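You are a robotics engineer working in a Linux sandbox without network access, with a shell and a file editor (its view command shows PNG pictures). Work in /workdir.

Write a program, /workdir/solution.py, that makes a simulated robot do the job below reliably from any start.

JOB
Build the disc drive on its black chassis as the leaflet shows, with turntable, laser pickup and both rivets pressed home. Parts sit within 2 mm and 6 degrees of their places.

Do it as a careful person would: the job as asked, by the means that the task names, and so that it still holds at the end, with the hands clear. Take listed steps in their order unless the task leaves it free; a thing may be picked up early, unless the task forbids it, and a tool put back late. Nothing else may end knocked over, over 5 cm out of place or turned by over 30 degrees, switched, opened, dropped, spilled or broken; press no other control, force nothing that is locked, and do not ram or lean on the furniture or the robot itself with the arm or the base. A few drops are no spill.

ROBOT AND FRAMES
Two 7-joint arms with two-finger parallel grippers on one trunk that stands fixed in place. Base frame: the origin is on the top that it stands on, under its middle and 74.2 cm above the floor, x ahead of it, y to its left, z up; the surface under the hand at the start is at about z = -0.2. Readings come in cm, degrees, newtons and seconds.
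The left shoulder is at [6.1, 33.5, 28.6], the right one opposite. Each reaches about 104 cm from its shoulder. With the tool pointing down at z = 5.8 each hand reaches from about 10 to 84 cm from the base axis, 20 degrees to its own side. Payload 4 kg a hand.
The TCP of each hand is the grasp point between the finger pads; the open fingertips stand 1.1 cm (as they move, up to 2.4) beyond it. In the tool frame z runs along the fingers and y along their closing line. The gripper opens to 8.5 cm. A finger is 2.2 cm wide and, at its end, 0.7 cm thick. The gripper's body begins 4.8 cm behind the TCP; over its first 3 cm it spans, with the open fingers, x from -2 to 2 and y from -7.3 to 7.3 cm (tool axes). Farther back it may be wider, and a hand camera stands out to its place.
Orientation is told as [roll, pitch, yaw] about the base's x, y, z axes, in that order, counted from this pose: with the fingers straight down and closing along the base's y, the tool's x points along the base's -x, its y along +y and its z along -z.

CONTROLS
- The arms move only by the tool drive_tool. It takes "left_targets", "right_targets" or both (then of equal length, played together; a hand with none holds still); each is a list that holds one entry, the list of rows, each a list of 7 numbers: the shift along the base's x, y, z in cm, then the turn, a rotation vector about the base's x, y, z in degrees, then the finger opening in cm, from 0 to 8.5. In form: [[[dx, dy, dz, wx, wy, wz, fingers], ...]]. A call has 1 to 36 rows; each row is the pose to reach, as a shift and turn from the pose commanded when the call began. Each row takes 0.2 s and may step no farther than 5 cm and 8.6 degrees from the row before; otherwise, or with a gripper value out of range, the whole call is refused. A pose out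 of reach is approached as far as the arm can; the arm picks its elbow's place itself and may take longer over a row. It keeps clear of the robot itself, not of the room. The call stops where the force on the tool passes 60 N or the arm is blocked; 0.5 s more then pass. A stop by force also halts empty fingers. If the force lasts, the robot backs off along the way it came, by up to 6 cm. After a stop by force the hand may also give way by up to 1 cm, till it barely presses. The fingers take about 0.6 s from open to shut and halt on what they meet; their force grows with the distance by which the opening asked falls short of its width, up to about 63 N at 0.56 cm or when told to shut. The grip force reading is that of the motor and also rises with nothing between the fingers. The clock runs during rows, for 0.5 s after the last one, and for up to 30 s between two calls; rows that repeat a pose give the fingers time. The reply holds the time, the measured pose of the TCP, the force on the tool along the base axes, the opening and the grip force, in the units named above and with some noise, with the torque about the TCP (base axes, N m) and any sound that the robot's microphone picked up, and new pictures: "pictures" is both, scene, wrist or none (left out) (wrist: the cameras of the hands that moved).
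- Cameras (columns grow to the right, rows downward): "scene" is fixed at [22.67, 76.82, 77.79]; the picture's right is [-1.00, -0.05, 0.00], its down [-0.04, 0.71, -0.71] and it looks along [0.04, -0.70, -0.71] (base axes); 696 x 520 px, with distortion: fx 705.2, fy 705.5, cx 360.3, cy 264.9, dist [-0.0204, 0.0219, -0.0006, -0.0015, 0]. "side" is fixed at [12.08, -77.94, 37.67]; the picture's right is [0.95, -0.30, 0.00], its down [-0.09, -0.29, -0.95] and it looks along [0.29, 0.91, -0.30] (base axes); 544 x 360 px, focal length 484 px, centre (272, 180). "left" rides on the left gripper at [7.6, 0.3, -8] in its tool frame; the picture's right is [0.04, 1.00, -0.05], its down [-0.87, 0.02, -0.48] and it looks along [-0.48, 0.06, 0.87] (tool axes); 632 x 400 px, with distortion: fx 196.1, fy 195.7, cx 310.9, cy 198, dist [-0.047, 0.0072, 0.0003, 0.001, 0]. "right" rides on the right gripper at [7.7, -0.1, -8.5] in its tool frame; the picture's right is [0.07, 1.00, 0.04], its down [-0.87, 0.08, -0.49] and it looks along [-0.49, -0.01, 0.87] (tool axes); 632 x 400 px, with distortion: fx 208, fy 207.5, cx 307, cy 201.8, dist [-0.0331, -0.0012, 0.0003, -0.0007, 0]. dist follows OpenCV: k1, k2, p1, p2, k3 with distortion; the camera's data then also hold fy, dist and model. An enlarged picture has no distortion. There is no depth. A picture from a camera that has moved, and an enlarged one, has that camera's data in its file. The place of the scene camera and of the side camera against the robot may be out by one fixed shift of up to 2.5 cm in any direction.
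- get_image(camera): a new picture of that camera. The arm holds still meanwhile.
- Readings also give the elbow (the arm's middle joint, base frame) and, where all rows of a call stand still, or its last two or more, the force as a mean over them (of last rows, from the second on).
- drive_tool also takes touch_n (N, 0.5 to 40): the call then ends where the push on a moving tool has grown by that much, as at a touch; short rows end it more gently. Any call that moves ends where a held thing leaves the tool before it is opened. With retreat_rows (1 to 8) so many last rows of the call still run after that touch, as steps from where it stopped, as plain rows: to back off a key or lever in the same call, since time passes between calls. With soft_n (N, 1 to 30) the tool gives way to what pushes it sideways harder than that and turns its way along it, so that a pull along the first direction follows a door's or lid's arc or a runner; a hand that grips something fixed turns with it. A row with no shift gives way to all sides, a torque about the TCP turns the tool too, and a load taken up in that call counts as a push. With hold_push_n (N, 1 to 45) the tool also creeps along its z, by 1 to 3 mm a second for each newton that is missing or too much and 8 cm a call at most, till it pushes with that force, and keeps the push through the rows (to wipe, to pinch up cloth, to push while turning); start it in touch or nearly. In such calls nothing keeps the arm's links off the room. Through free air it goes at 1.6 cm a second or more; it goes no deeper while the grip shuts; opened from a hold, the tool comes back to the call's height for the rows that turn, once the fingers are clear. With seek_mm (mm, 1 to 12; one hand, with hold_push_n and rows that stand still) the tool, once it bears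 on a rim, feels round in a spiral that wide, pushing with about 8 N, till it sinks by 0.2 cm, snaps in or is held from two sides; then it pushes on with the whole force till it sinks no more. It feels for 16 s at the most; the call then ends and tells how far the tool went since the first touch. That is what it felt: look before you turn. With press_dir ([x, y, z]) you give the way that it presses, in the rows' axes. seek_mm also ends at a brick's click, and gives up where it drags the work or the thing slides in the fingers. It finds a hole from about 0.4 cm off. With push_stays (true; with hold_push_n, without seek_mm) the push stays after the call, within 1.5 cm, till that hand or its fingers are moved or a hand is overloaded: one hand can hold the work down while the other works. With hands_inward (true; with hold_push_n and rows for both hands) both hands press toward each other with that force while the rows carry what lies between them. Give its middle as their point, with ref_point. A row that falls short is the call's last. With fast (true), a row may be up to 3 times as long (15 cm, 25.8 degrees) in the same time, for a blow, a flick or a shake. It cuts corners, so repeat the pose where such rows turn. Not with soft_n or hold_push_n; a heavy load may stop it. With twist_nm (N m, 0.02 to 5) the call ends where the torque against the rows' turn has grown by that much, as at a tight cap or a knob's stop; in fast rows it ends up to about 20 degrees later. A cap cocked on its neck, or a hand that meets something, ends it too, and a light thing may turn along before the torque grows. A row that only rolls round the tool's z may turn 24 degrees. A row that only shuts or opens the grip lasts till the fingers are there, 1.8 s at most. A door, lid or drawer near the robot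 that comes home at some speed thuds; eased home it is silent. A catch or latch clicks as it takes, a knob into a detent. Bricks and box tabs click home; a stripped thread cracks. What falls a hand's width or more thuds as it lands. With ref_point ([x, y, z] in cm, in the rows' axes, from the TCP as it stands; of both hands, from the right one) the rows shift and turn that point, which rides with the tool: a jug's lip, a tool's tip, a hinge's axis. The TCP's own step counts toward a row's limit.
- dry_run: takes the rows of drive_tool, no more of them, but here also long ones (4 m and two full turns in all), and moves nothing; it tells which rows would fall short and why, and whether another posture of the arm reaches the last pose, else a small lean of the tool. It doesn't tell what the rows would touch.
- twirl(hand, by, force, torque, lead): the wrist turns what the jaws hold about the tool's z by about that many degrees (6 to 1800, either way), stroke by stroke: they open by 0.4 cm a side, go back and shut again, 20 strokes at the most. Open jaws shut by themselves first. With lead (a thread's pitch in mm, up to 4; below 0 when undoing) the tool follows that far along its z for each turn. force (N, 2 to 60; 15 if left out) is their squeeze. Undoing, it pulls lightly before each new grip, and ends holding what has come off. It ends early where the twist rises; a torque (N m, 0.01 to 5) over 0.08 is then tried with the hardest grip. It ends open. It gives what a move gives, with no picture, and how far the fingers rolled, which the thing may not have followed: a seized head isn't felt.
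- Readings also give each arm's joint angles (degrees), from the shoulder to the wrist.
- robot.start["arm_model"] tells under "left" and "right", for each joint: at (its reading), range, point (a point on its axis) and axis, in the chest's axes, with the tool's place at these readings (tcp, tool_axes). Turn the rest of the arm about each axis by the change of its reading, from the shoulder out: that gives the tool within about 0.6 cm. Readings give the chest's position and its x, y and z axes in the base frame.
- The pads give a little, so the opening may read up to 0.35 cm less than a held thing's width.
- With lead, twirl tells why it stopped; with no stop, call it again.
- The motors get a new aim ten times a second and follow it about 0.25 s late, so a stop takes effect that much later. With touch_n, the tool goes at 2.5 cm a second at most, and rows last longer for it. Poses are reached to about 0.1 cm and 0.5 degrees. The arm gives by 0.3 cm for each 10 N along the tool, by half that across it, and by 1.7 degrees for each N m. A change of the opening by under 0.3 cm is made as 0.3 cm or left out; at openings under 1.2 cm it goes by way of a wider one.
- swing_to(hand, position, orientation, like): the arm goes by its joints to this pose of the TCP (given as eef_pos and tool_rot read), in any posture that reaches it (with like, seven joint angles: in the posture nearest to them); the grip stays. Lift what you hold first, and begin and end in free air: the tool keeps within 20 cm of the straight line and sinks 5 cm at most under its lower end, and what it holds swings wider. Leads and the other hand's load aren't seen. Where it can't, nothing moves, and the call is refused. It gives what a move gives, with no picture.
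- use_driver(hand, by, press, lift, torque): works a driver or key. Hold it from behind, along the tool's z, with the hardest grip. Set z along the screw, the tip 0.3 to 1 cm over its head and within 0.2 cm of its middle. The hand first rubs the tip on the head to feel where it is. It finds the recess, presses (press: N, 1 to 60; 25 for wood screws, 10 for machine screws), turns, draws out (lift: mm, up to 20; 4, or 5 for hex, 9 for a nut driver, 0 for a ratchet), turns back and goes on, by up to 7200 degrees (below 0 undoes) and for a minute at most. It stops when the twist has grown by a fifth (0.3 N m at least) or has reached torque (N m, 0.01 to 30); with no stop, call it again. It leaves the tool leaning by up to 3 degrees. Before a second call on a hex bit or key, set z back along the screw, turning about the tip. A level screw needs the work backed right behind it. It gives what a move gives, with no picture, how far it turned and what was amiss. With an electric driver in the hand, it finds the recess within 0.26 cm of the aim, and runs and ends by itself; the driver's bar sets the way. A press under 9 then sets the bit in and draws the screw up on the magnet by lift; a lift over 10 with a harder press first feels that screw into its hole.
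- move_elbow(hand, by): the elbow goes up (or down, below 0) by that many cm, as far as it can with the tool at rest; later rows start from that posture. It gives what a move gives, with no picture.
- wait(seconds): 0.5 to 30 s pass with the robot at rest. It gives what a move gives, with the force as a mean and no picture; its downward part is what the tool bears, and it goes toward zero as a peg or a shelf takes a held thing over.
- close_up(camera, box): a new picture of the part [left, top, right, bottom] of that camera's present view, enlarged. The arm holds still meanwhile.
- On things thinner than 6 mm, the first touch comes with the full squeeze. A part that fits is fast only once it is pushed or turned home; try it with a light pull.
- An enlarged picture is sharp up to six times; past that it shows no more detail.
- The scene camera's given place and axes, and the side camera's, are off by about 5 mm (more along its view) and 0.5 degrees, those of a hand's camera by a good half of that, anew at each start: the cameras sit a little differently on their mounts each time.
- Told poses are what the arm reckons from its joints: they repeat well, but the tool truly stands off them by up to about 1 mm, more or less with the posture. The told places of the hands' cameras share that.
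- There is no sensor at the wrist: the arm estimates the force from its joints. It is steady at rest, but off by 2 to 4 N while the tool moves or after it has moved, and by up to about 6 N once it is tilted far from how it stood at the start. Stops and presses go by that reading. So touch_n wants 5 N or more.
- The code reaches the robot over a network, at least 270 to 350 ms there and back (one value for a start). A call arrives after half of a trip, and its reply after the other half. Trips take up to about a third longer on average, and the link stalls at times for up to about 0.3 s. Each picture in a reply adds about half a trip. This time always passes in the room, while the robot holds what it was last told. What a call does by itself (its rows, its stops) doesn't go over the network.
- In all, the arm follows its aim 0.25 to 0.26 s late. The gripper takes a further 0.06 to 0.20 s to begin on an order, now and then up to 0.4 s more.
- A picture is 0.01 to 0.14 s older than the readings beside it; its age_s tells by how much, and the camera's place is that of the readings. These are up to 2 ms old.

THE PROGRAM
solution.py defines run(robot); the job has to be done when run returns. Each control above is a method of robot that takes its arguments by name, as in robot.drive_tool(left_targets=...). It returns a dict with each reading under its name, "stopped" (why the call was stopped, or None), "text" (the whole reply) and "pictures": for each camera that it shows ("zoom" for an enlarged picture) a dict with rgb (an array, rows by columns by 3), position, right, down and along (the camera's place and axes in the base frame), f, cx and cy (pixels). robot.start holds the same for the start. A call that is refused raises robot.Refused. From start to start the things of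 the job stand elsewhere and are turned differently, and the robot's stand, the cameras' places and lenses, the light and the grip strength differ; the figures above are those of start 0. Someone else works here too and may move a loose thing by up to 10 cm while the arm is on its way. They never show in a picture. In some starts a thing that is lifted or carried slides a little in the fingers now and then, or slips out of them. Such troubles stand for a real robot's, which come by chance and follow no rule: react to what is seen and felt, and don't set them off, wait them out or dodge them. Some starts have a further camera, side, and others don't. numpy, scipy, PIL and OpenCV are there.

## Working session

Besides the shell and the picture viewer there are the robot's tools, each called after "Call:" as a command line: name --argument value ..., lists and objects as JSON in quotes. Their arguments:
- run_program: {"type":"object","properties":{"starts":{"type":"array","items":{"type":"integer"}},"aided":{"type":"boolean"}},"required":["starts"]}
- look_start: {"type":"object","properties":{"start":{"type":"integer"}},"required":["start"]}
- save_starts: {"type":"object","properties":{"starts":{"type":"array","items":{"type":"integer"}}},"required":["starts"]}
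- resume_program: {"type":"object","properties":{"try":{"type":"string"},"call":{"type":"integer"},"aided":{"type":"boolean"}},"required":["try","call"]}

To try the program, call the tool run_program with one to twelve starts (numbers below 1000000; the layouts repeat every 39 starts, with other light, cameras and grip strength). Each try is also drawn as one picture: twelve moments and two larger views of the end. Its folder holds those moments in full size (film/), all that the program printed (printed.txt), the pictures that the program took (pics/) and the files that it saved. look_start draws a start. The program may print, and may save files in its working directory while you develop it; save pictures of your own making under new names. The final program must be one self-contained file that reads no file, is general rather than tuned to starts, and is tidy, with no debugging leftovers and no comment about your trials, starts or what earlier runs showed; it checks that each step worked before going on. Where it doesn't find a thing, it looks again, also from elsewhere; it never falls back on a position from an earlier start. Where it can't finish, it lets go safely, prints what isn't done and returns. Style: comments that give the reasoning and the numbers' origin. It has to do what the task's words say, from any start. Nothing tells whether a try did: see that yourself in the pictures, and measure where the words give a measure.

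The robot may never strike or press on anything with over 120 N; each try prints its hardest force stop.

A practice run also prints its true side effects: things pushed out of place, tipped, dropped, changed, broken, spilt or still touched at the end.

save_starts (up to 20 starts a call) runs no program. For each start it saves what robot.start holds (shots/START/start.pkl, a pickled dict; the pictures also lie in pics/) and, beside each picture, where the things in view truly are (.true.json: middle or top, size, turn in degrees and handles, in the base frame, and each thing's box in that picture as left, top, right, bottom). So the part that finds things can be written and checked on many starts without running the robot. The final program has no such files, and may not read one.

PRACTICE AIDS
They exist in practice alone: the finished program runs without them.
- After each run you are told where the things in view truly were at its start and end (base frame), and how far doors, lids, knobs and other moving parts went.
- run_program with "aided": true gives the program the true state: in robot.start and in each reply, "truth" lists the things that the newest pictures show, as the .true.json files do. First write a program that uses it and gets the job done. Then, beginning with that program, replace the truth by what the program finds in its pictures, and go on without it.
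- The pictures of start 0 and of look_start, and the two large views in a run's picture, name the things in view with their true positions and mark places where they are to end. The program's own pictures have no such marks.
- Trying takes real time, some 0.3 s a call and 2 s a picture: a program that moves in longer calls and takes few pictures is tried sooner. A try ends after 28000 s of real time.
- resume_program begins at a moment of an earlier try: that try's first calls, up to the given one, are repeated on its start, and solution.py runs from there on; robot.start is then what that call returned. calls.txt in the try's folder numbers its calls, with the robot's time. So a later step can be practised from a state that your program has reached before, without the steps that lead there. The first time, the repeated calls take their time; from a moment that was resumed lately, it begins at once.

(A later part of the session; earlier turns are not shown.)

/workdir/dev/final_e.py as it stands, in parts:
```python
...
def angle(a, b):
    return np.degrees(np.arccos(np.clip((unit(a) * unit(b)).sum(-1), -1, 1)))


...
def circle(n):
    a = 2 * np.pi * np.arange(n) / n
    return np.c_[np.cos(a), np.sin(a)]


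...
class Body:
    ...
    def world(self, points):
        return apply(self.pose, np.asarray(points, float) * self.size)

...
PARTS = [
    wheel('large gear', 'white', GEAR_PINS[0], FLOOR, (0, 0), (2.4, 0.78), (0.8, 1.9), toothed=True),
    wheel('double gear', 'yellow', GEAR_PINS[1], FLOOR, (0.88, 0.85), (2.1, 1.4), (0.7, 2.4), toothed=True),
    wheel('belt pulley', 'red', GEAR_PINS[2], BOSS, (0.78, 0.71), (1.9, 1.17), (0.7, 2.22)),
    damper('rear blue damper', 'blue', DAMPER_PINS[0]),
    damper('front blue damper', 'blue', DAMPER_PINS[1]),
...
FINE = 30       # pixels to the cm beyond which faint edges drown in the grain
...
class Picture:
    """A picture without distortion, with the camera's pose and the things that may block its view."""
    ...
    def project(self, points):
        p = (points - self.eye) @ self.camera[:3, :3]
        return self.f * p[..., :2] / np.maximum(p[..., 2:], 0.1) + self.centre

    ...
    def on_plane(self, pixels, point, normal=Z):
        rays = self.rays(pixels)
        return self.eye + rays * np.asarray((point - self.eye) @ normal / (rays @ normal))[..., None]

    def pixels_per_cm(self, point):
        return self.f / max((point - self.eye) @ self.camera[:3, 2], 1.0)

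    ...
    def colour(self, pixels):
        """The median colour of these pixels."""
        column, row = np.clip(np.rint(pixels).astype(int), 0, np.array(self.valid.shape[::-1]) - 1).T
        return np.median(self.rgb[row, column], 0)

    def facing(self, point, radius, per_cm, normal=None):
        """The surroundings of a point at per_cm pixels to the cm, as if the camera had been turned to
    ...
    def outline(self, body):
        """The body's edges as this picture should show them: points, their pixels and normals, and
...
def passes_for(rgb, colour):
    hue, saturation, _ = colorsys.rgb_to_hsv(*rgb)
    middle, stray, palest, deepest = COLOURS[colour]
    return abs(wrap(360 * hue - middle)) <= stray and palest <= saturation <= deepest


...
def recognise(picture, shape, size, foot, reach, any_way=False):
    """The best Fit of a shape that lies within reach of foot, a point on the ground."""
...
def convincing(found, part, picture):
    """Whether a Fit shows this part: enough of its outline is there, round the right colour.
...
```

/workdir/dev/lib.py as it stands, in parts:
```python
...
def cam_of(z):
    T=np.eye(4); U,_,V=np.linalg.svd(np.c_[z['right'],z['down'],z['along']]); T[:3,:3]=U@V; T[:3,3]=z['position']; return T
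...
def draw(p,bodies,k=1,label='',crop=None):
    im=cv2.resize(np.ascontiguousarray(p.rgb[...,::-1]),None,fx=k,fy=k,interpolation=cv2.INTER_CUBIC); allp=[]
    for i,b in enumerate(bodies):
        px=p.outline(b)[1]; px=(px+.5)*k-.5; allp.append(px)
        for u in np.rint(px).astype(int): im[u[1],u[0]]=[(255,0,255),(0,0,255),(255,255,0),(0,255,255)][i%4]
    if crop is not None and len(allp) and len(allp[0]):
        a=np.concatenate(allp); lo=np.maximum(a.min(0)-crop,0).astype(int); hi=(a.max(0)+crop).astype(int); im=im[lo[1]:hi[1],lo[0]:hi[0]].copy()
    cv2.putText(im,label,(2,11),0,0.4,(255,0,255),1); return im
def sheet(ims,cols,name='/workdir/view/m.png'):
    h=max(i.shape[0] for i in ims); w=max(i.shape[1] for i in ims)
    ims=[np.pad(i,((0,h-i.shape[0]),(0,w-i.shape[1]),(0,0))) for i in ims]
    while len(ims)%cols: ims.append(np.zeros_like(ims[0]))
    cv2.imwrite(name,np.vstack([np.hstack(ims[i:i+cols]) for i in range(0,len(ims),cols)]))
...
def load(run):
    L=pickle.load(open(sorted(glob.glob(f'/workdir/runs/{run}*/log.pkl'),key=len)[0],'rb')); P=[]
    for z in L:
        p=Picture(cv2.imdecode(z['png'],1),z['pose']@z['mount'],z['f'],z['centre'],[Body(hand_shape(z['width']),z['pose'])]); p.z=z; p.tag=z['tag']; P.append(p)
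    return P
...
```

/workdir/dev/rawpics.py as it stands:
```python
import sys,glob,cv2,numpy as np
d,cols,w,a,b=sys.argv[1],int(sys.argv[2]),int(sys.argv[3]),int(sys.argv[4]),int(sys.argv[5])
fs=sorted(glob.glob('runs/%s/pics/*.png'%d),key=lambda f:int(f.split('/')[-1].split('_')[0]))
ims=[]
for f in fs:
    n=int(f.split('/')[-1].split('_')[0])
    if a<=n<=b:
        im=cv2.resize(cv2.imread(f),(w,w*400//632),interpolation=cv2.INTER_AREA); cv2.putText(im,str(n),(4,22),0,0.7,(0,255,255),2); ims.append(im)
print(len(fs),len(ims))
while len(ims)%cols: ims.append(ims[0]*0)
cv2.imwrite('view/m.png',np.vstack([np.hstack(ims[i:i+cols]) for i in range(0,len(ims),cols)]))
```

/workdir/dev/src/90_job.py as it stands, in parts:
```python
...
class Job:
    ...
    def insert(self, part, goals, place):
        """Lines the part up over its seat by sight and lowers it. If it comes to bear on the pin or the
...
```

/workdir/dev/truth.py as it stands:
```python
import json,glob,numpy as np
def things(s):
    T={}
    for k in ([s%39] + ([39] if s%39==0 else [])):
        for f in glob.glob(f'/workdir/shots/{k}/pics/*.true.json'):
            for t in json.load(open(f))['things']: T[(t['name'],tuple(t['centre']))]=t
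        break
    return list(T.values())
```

View /workdir/view/m356.png

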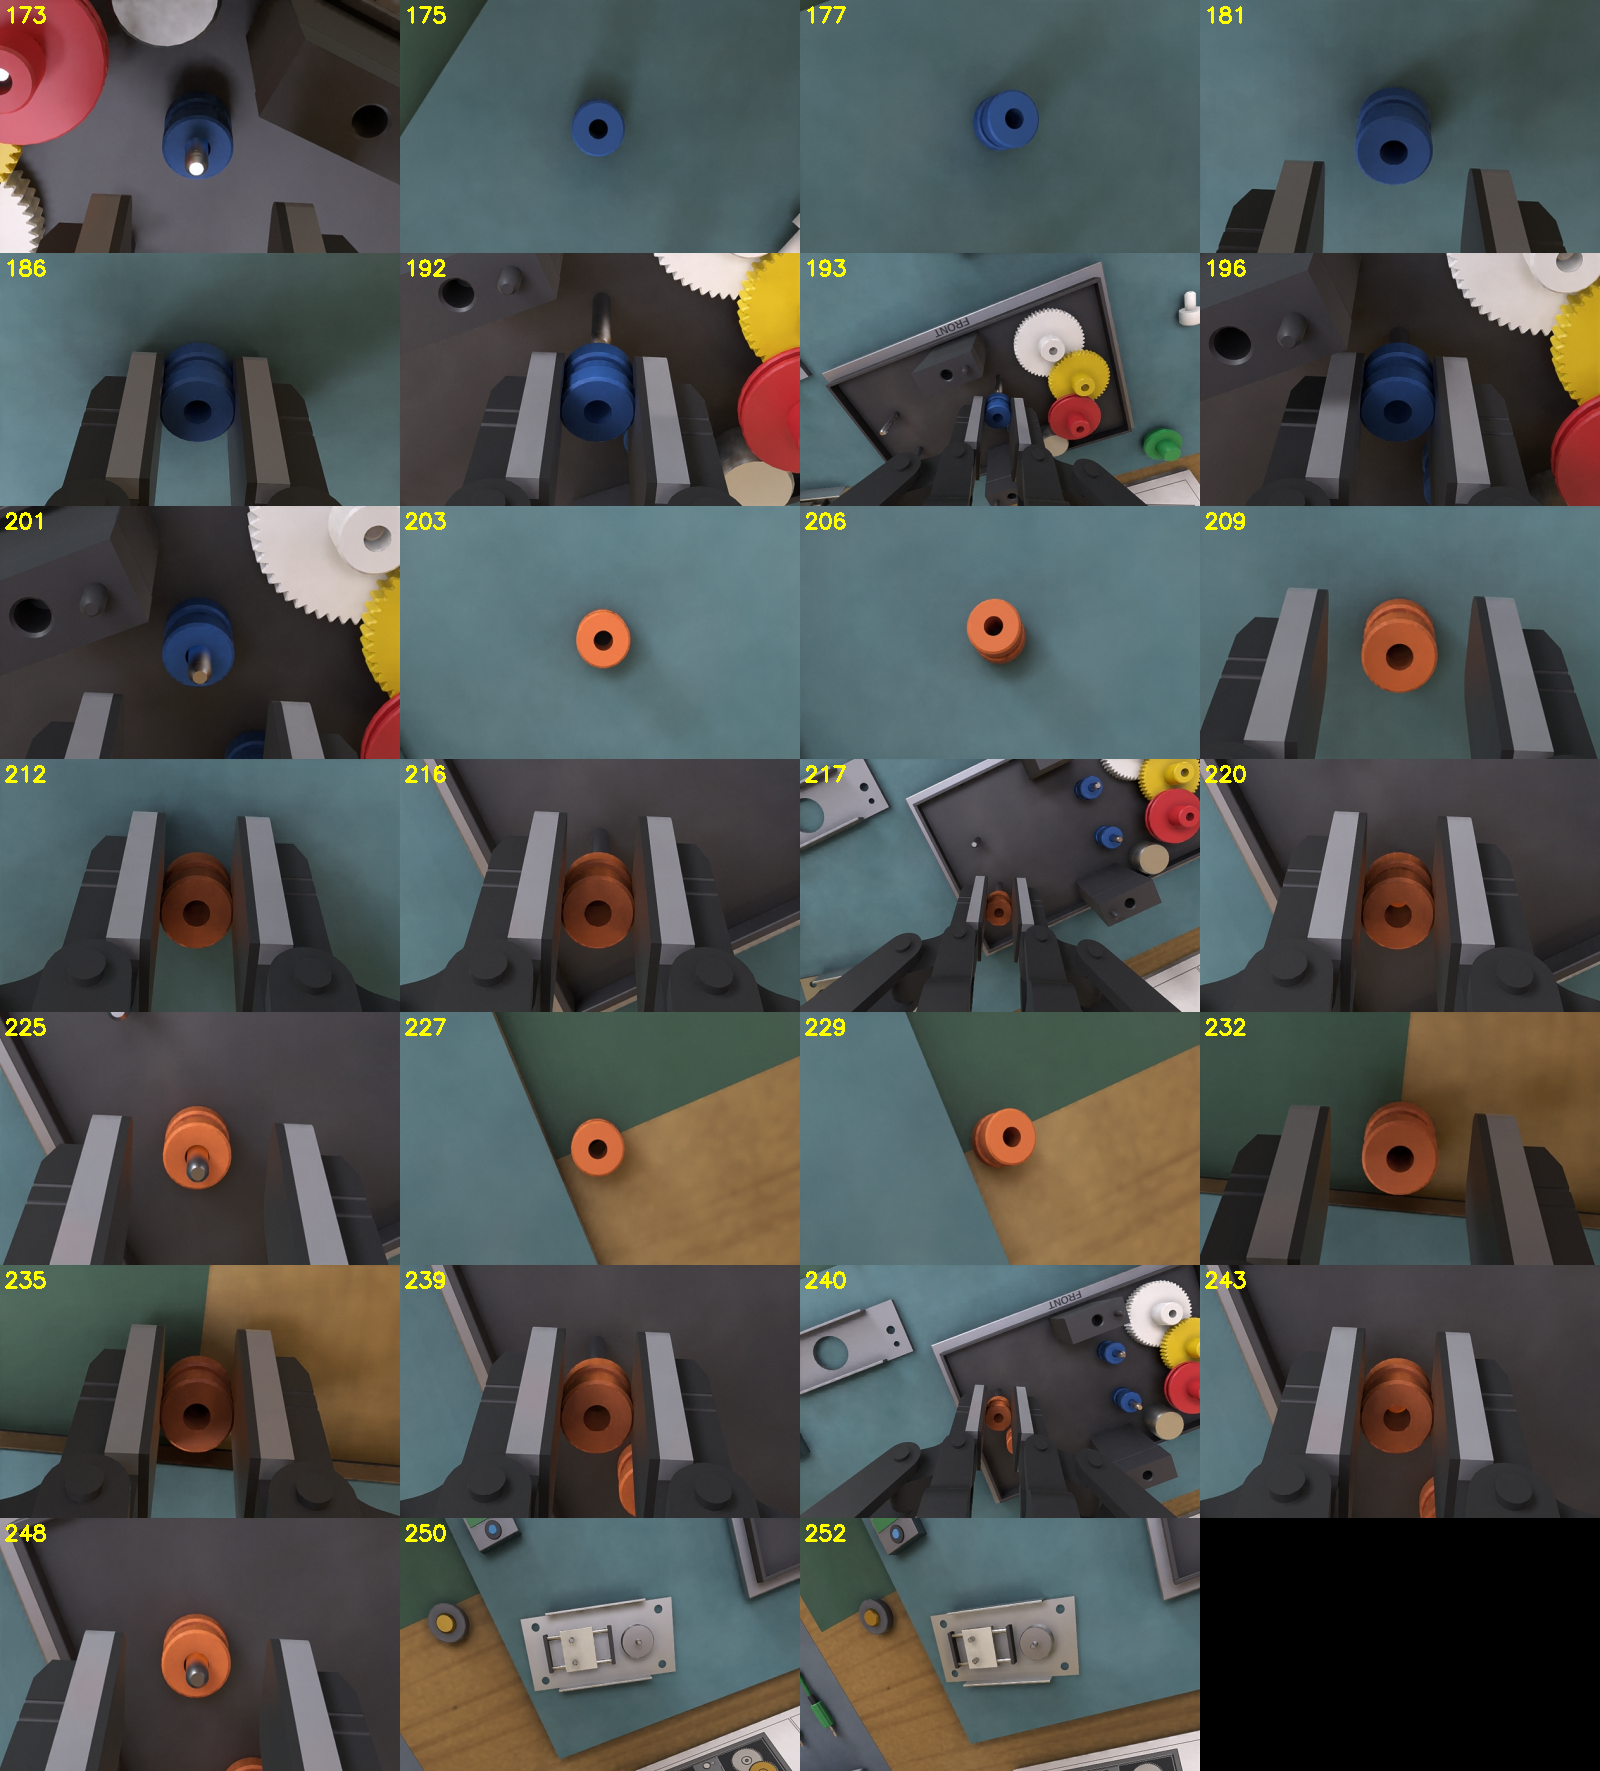

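```bash
cd /workdir && python3 dev/rawpics.py 048_start349 7 240 290 500
```

```text
238 92
```

View /workdir/view/m.png

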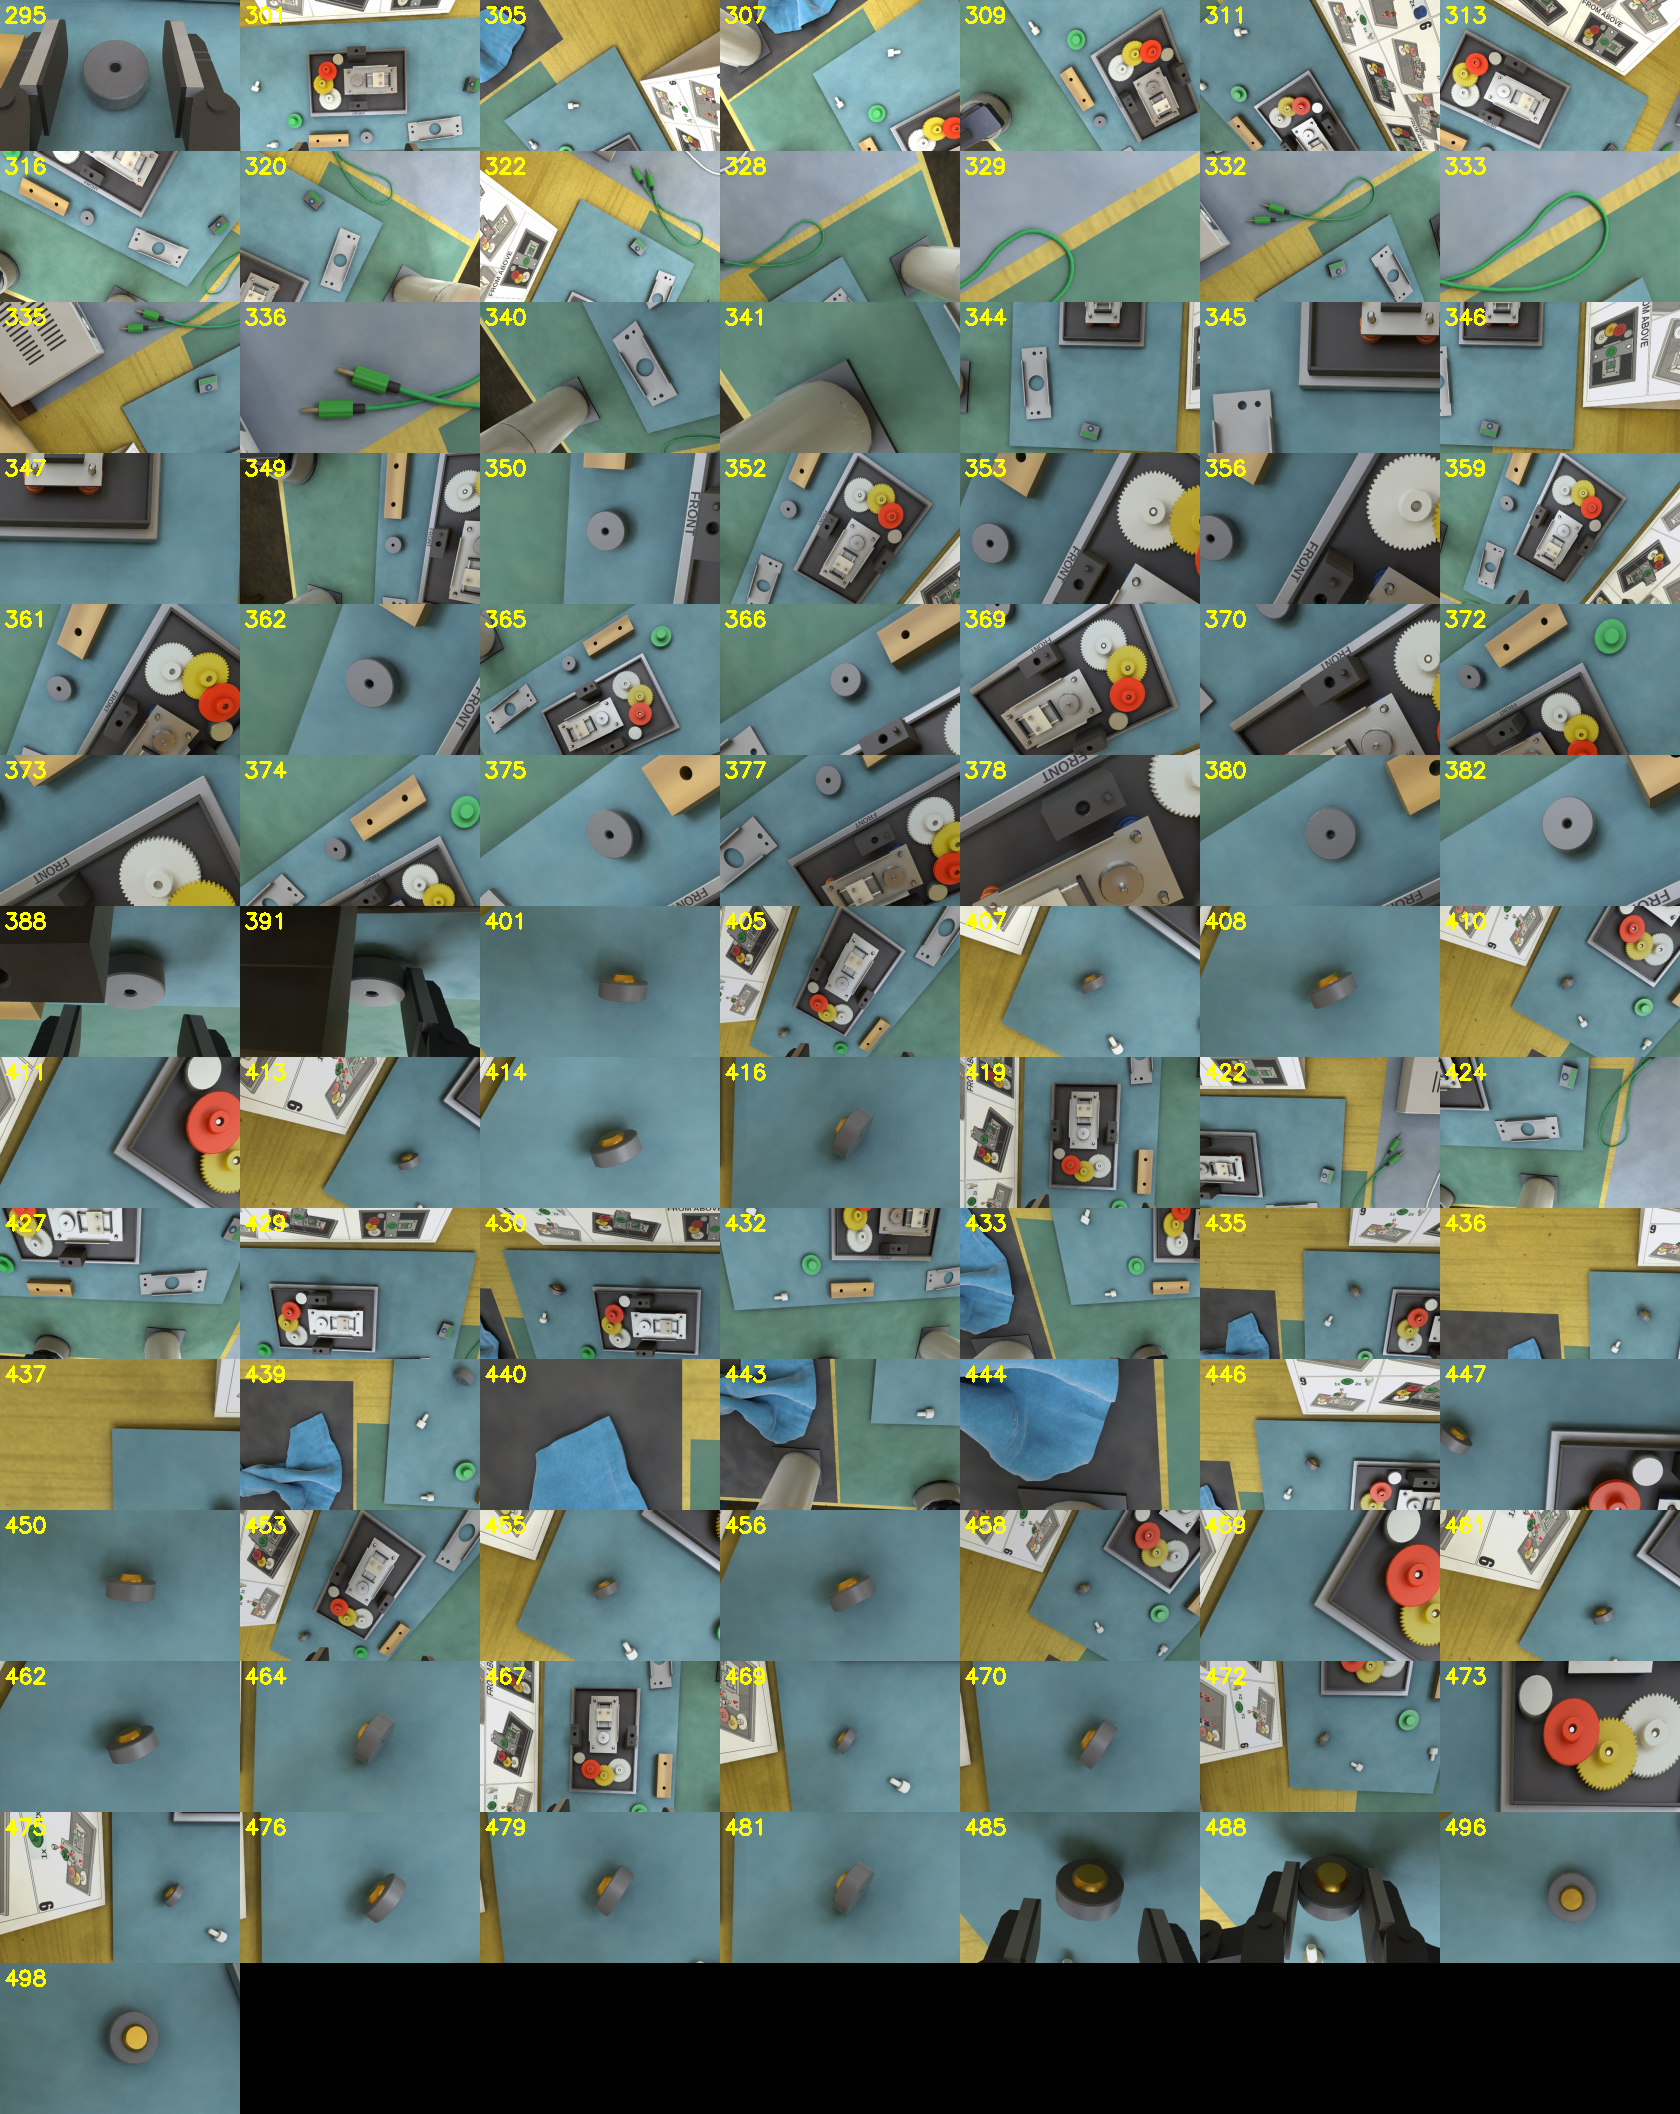

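```bash
cd /workdir && cat dev/lib.py; sed -n '/    # Seeing\|def look/,$p' dev/src/40_arm.py | head -60; sed -n 100,150p dev/src/50_room.py; cat runs/048_start349/pics/401_zoom.json; grep -n "gains" dev/src/*.py
```

```text
# dev loader: everything from src + helpers
import glob,pickle,sys,os,time,json
for _f in sorted(glob.glob('/workdir/dev/src/*.py')): exec(compile(open(_f).read(),_f,'exec'))
np.set_printoptions(precision=2,suppress=True,linewidth=170)
sys.path.insert(0,'/workdir/dev')
from truth import things
def cam_of(z):
    T=np.eye(4); U,_,V=np.linalg.svd(np.c_[z['right'],z['down'],z['along']]); T[:3,:3]=U@V; T[:3,3]=z['position']; return T
def pic_of(z): return Picture(z['rgb'],cam_of(z),z['f'],(z['cx']-0.5,z['cy']-0.5))
def draw(p,bodies,k=1,label='',crop=None):
    im=cv2.resize(np.ascontiguousarray(p.rgb[...,::-1]),None,fx=k,fy=k,interpolation=cv2.INTER_CUBIC); allp=[]
    for i,b in enumerate(bodies):
        px=p.outline(b)[1]; px=(px+.5)*k-.5; allp.append(px)
        for u in np.rint(px).astype(int): im[u[1],u[0]]=[(255,0,255),(0,0,255),(255,255,0),(0,255,255)][i%4]
    if crop is not None and len(allp) and len(allp[0]):
        a=np.concatenate(allp); lo=np.maximum(a.min(0)-crop,0).astype(int); hi=(a.max(0)+crop).astype(int); im=im[lo[1]:hi[1],lo[0]:hi[0]].copy()
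    cv2.putText(im,label,(2,11),0,0.4,(255,0,255),1); return im
def sheet(ims,cols,name='/workdir/view/m.png'):
    h=max(i.shape[0] for i in ims); w=max(i.shape[1] for i in ims)
    ims=[np.pad(i,((0,h-i.shape[0]),(0,w-i.shape[1]),(0,0))) for i in ims]
    while len(ims)%cols: ims.append(np.zeros_like(ims[0]))
    cv2.imwrite(name,np.vstack([np.hstack(ims[i:i+cols]) for i in range(0,len(ims),cols)]))
def tri(ps,us):
    A=np.zeros((3,3));b=np.zeros(3)
    for p,u in zip(ps,us):
        d=unit(p.rays(u)); M=np.eye(3)-np.outer(d,d); A+=M; b+=M@p.eye
    return np.linalg.solve(A,b)
if os.path.exists('/workdir/view/m.png'): os.remove('/workdir/view/m.png')
def load(run):
    L=pickle.load(open(sorted(glob.glob(f'/workdir/runs/{run}*/log.pkl'),key=len)[0],'rb')); P=[]
    for z in L:
        p=Picture(cv2.imdecode(z['png'],1),z['pose']@z['mount'],z['f'],z['centre'],[Body(hand_shape(z['width']),z['pose'])]); p.z=z; p.tag=z['tag']; P.append(p)
    return P
RUNS=sorted(os.path.basename(os.path.dirname(f)) for f in glob.glob('/workdir/runs/00[89]*/log.pkl'))
def start_of(run): return int(run.split('start')[1])
def true_chassis(s):
    t=[t for t in things(s) if t['name']=='drive chassis'][0]
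    return Body(CHASSIS,shift([*t['centre'][:2],t['foot_top_z'][0]])@turn(t['yaw']*Z),t['size'][0]/22.4)
def calibrated(r):
    c=pickle.load(open('/workdir/dev/cal.pkl','rb'))[r]; P=load(r); ch=Body(CHASSIS,c['pose'],c['size'])
    for p in P: p.camera=p.z['pose']@c[p.z['side']]
    W={}
    for p in P:
        if p.tag=='cal':
            u=p.project(ch.world([(x,y,1.1) for x in range(1,7) for y in range(-2,3)])).astype(int); c=np.median(p.rgb[u[:,1],u[:,0]],0); W.setdefault(p.z['side'],[]).append(c/c.mean())
    for p in P: w=np.mean(W[p.z['side']],0); p.rgb=np.clip(p.rgb*w.max()/w,0,255).astype(np.uint8)
    return P,ch
    def look(self, point, radius):
        """An enlarged picture that shows at least radius round a point."""
        told = self.pose @ self.told_mount
        zoom = close_up(self.robot, self.side, self.lens, told, point, radius)
        self.pose = camera_pose(zoom) @ inv(self.told_mount)    # told to more digits than tool_rot
        rgb = np.clip(zoom['rgb'] * self.gains, 0, 255).astype(np.uint8)
        k = min(1.0, FINE * apply(inv(told), point)[2] / zoom['f'])
        return Picture(cv2.resize(rgb, None, fx=k, fy=k, interpolation=cv2.INTER_AREA), self.pose @ self.mount, k * zoom['f'],
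                       (k * zoom['cx'] - 0.5, k * zoom['cy'] - 0.5), [Body(hand_shape(self.width), self.pose)])


def camera_pose(data):
    u, _, v = np.linalg.svd(np.c_[data['right'], data['down'], data['along']])
    T = shift(data['position'])
    T[:3, :3] = u @ v
    return T


def close_up(robot, name, lens, camera, point, radius):
    """Asks a camera for the part of its view round a point, enlarged six times at most."""
    p = apply(inv(camera), point)
    size = np.array(lens['rgb'].shape[1::-1])
    if p[2] < 0.4 * norm(p):
        raise Trouble('the %s camera faces away from what it should see' % name)
    xy = p[:2] / p[2]
    k1, k2 = lens['dist'][:2] if 'dist' in lens else (0, 0)
    middle = lens['f'] * xy * (1 + k1 * (xy @ xy) + k2 * (xy @ xy) ** 2) + (lens['cx'], lens['cy'])
    half = size / 2 * np.clip(2 * radius * lens['f'] / p[2] * np.hypot(1, xy[1]) / size[1], 1 / 6, 1)
    middle = np.clip(middle, half, size - half)
    box = [int(v) for v in np.rint(np.r_[middle - half, middle + half])]
    return robot.close_up(camera=name, box=box)['pictures']['zoom']
        self.travel(self.arm, self.arm.park)
        self.arm.unflip()

    def view_from(self, point, distance, arms=None, toward=None, unlike=(), spin=None):
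        """Takes a hand to the handiest free pose from which its camera sees a point.

        The fingers fill the lower half of the picture, so the point is put 15 degrees above its middle.
        toward is the wanted direction of view; without it the tool points down, or else leans a little.
        unlike lists places of the camera to keep away from; spin is the wanted turn of the last joint.
        """
        choices = []
        for arm in arms or self.arms:
            sight = arm.mount[:3, :3] @ SIGHT
            poses = []
            leans = [np.zeros(3)] + [22 * turn(a * Z)[:3, 0] for a in range(0, 360, 90)] * (toward is None)
            for lean, yaw in itertools.product(leans, range(0, 360, 30)):
                pose = turn(lean) @ turn(yaw * Z) @ DOWN
                if toward is not None:
                    pose = turn(swing(pose[:3, :3] @ sight, toward)) @ pose
                poses.append(moved(pose, point - pose[:3, :3] @ (arm.mount[:3, 3] + distance * sight)))
            poses = np.array(poses)
            arm.opening = WIDEST
            for pose in poses[(arm.slack(poses) > 5) & (self.clearances(self.bulk(arm), poses).min(1) > 1.5)]:
                eye = apply(pose, arm.mount[:3, 3])
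                novelty = min([angle(eye - point, other - point) for other in unlike] + [22])
                cost = arm.effort(pose) + 4 * (arm is not self.arm) + 6 * arm.doubt + 0.12 * angle(eye - point, Z) - 0.5 * novelty
                if spin is not None:
                    c = arm.coordinates(pose)
                    cost += 0.1 * abs(c[5] - c[1] - 180 - spin) + 0.3 * norm(c[3:5])
                choices.append((cost, arm, pose))
        for _, arm, pose in sorted(choices, key=lambda choice: choice[0])[:6]:
            if self.route(arm, arm.command, pose, self.bulk(arm)) is not None:
                return self.travel(arm, pose)
        raise Trouble('no hand can get its camera there')

    def in_view(self, point, distance):
        """Whether the camera at work has a good view of a point as it stands."""
        camera = self.arm.pose @ self.arm.mount
        p = apply(inv(camera), point)
        return (0.75 < norm(p) / distance < 1.2 and angle(camera[:3, 3] - point, Z) < 30
                and (abs(unit(p) - SIGHT)[:2] < (0.42, 0.15)).all())

    def see(self, point, radius, subject=None):
        """A picture from the hand at work that knows which things, but for its subject, block the view."""
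        picture = self.arm.look(point, radius)
        picture.blockers += [body for name, body in self.things.items()
                             if name != subject and (name == 'chassis' or name in PARTS)]
        return picture

    def see_part(self, part, body):
        return self.see(body.middle, min(body.radius + 1.5, 6), part)
{"position": [45.28, 5.88, 21.97], "right": [-0.4552, -0.8885, -0.0574], "down": [-0.8277, 0.3985, 0.3952], "along": [-0.3282, 0.2273, -0.9168], "f": 861.5, "cx": 342.1, "cy": 434.2, "age_s": 0.114}dev/src/30_vision.py:68:        can be either against its ground. The unit is the weakest gradient that counts as an edge.
dev/src/40_arm.py:78:        self.gains = np.ones(3)     # the camera's white balance
dev/src/40_arm.py:238:        rgb = np.clip(zoom['rgb'] * self.gains, 0, 255).astype(np.uint8)
dev/src/60_setup.py:79:    arm.gains = np.mean(greys, 0).max() / np.mean(greys, 0)
```

```bash
cd /workdir && cat > dev/tt.py <<'E'
exec(open('dev/lib.py').read())
def raw(run,n,z):
    d=json.load(open(f'runs/{run}/pics/{n:03d}_zoom.json')); rgb=cv2.imread(f'runs/{run}/pics/{n:03d}_zoom.png')[...,::-1]
    cam=cam_of(d); k=min(1,FINE*(cam[2,3]-z)/d['f'])
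    return Picture(cv2.resize(rgb,None,fx=k,fy=k,interpolation=cv2.INTER_AREA),cam,k*d['f'],(k*d['cx']-.5,k*d['cy']-.5))
part=PARTS[8]; ims=[]
for n,xy in [(n,None) for n in (350,362,366,375,380,401,408,414,416,450,456,462,464,470,476,479)]:
    p=raw('048_start349',n,1.5); h,w=p.rgb.shape[:2]
    foot=p.on_plane(np.array([w/2,h/2]),0.58*Z)
    f=recognise(p,part.shape,1.075,foot,2,True); b=f.body
    q=p.facing(b.middle,1.5*b.radius,15); _,px,_,outer=q.outline(b); m=q.project(b.middle)
    ins=q.colour(m+.75*(px[outer]-m)); mk=q.colour(q.project(b.world(part.mark[1]))+2*circle(8))
    print(n,'ppc %.0f'%p.pixels_per_cm(b.middle),'tilt %.0f match %.2f rim %.2f score %.0f need %.0f'%(angle(b.axis,Z),f.match,f.rim,f.score,45*np.sqrt(part.shape.radius)),ins,passes_for(ins,'grey'),mk,passes_for(mk,'yellow'),convincing(f,part,p))
    ims.append(draw(p,[b],2,str(n),crop=30))
sheet(ims,6)
E
OMP_NUM_THREADS=1 python3 dev/tt.py
```

```text
350 ppc 29 tilt 170 match 0.53 rim 0.49 score 7 need 57 [135. 139. 145.] True [137. 141. 147.] False False
362 ppc 28 tilt 178 match 0.66 rim 0.57 score 40 need 57 [125. 129. 133.] True [128. 132. 136.] False False
366 ppc 28 tilt 177 match 0.60 rim 0.51 score 25 need 57 [138. 142. 148.] True [139. 143. 149.] False False
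375 ppc 29 tilt 178 match 0.64 rim 0.60 score 40 need 57 [128. 129. 133.] True [130.  131.5 135. ] False False
380 ppc 29 tilt 8 match 0.42 rim 0.76 score 28 need 57 [110. 112. 115.] True [40.  42.  43.5] False False
401 ppc 30 tilt 89 match 0.61 rim 0.60 score 49 need 57 [93. 89. 77.] True [51.5 61.  45. ] False False
408 ppc 30 tilt 93 match 0.49 rim 0.54 score -2 need 57 [100.   94.5  78. ] True [109.   88.5  42.5] True False
414 ppc 29 tilt 90 match 0.67 rim 0.71 score 80 need 57 [92. 91. 90.] True [58.  63.  37.5] True True
416 ppc 30 tilt 90 match 0.58 rim 0.59 score 29 need 57 [78. 89. 87.] True [128.  105.5  50. ] True True
450 ppc 30 tilt 97 match 0.42 rim 0.41 score -25 need 57 [101. 103.  86.] True [152.  110.5  28. ] True False
456 ppc 30 tilt 94 match 0.50 rim 0.55 score 4 need 57 [95.5 95.  77. ] True [123.5  93.5  39.5] True False
462 ppc 29 tilt 90 match 0.65 rim 0.66 score 70 need 57 [87. 84. 83.] True [51.  55.  32.5] True True
464 ppc 30 tilt 90 match 0.55 rim 0.55 score 20 need 57 [88. 97. 94.] True [143. 118.  55.] True False
470 ppc 30 tilt 114 match 0.33 rim 0.29 score -53 need 57 [60. 80. 79.] True [55. 72. 68.] False False
476 ppc 30 tilt 90 match 0.63 rim 0.61 score 58 need 57 [101.  93.  93.] True [54.5 62.  42. ] False True
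479 ppc 32 tilt 113 match 0.32 rim 0.29 score -55 need 57 [65. 84. 84.] True [59.  79.  75.5] False False
```

View /workdir/view/m.png

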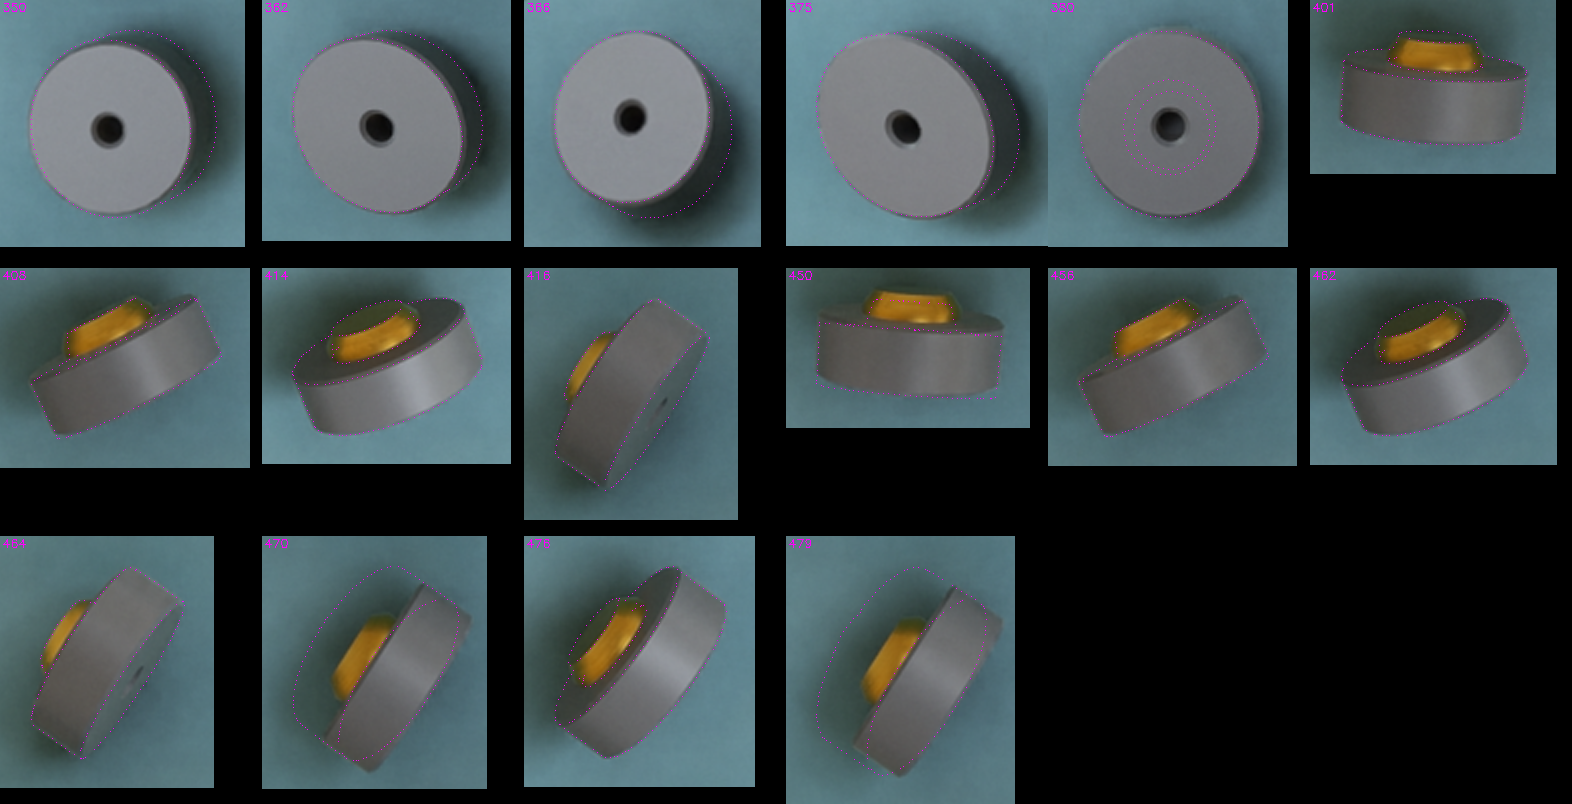

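```bash
cd /workdir; python3 dev/rawpics.py 048_start349 6 280 20 75; cp view/m.png view/m1.png; python3 dev/rawpics.py 048_start349 6 280 255 296; python3 - <<'E'
import cv2,numpy as np,sys
sys.path.insert(0,'dev')
cv2.imwrite('view/m2.png',np.vstack([cv2.imread('view/m1.png'),cv2.imread('view/m.png')]))
from truth import things
import collections
c=collections.Counter()
for s in range(39):
    for t in things(s):
        if t.get('tilt',0)>40 and 'rivet' not in t['name'] and 'signal' not in t['name']: print(s,t['name'],t['tilt'])
E
```

```text
238 18
238 14
11 rubber damper 90
22 rubber damper 90
24 rubber damper 90
29 rubber damper 90
30 rubber damper 90
34 rubber damper 90
38 rubber damper 90
```

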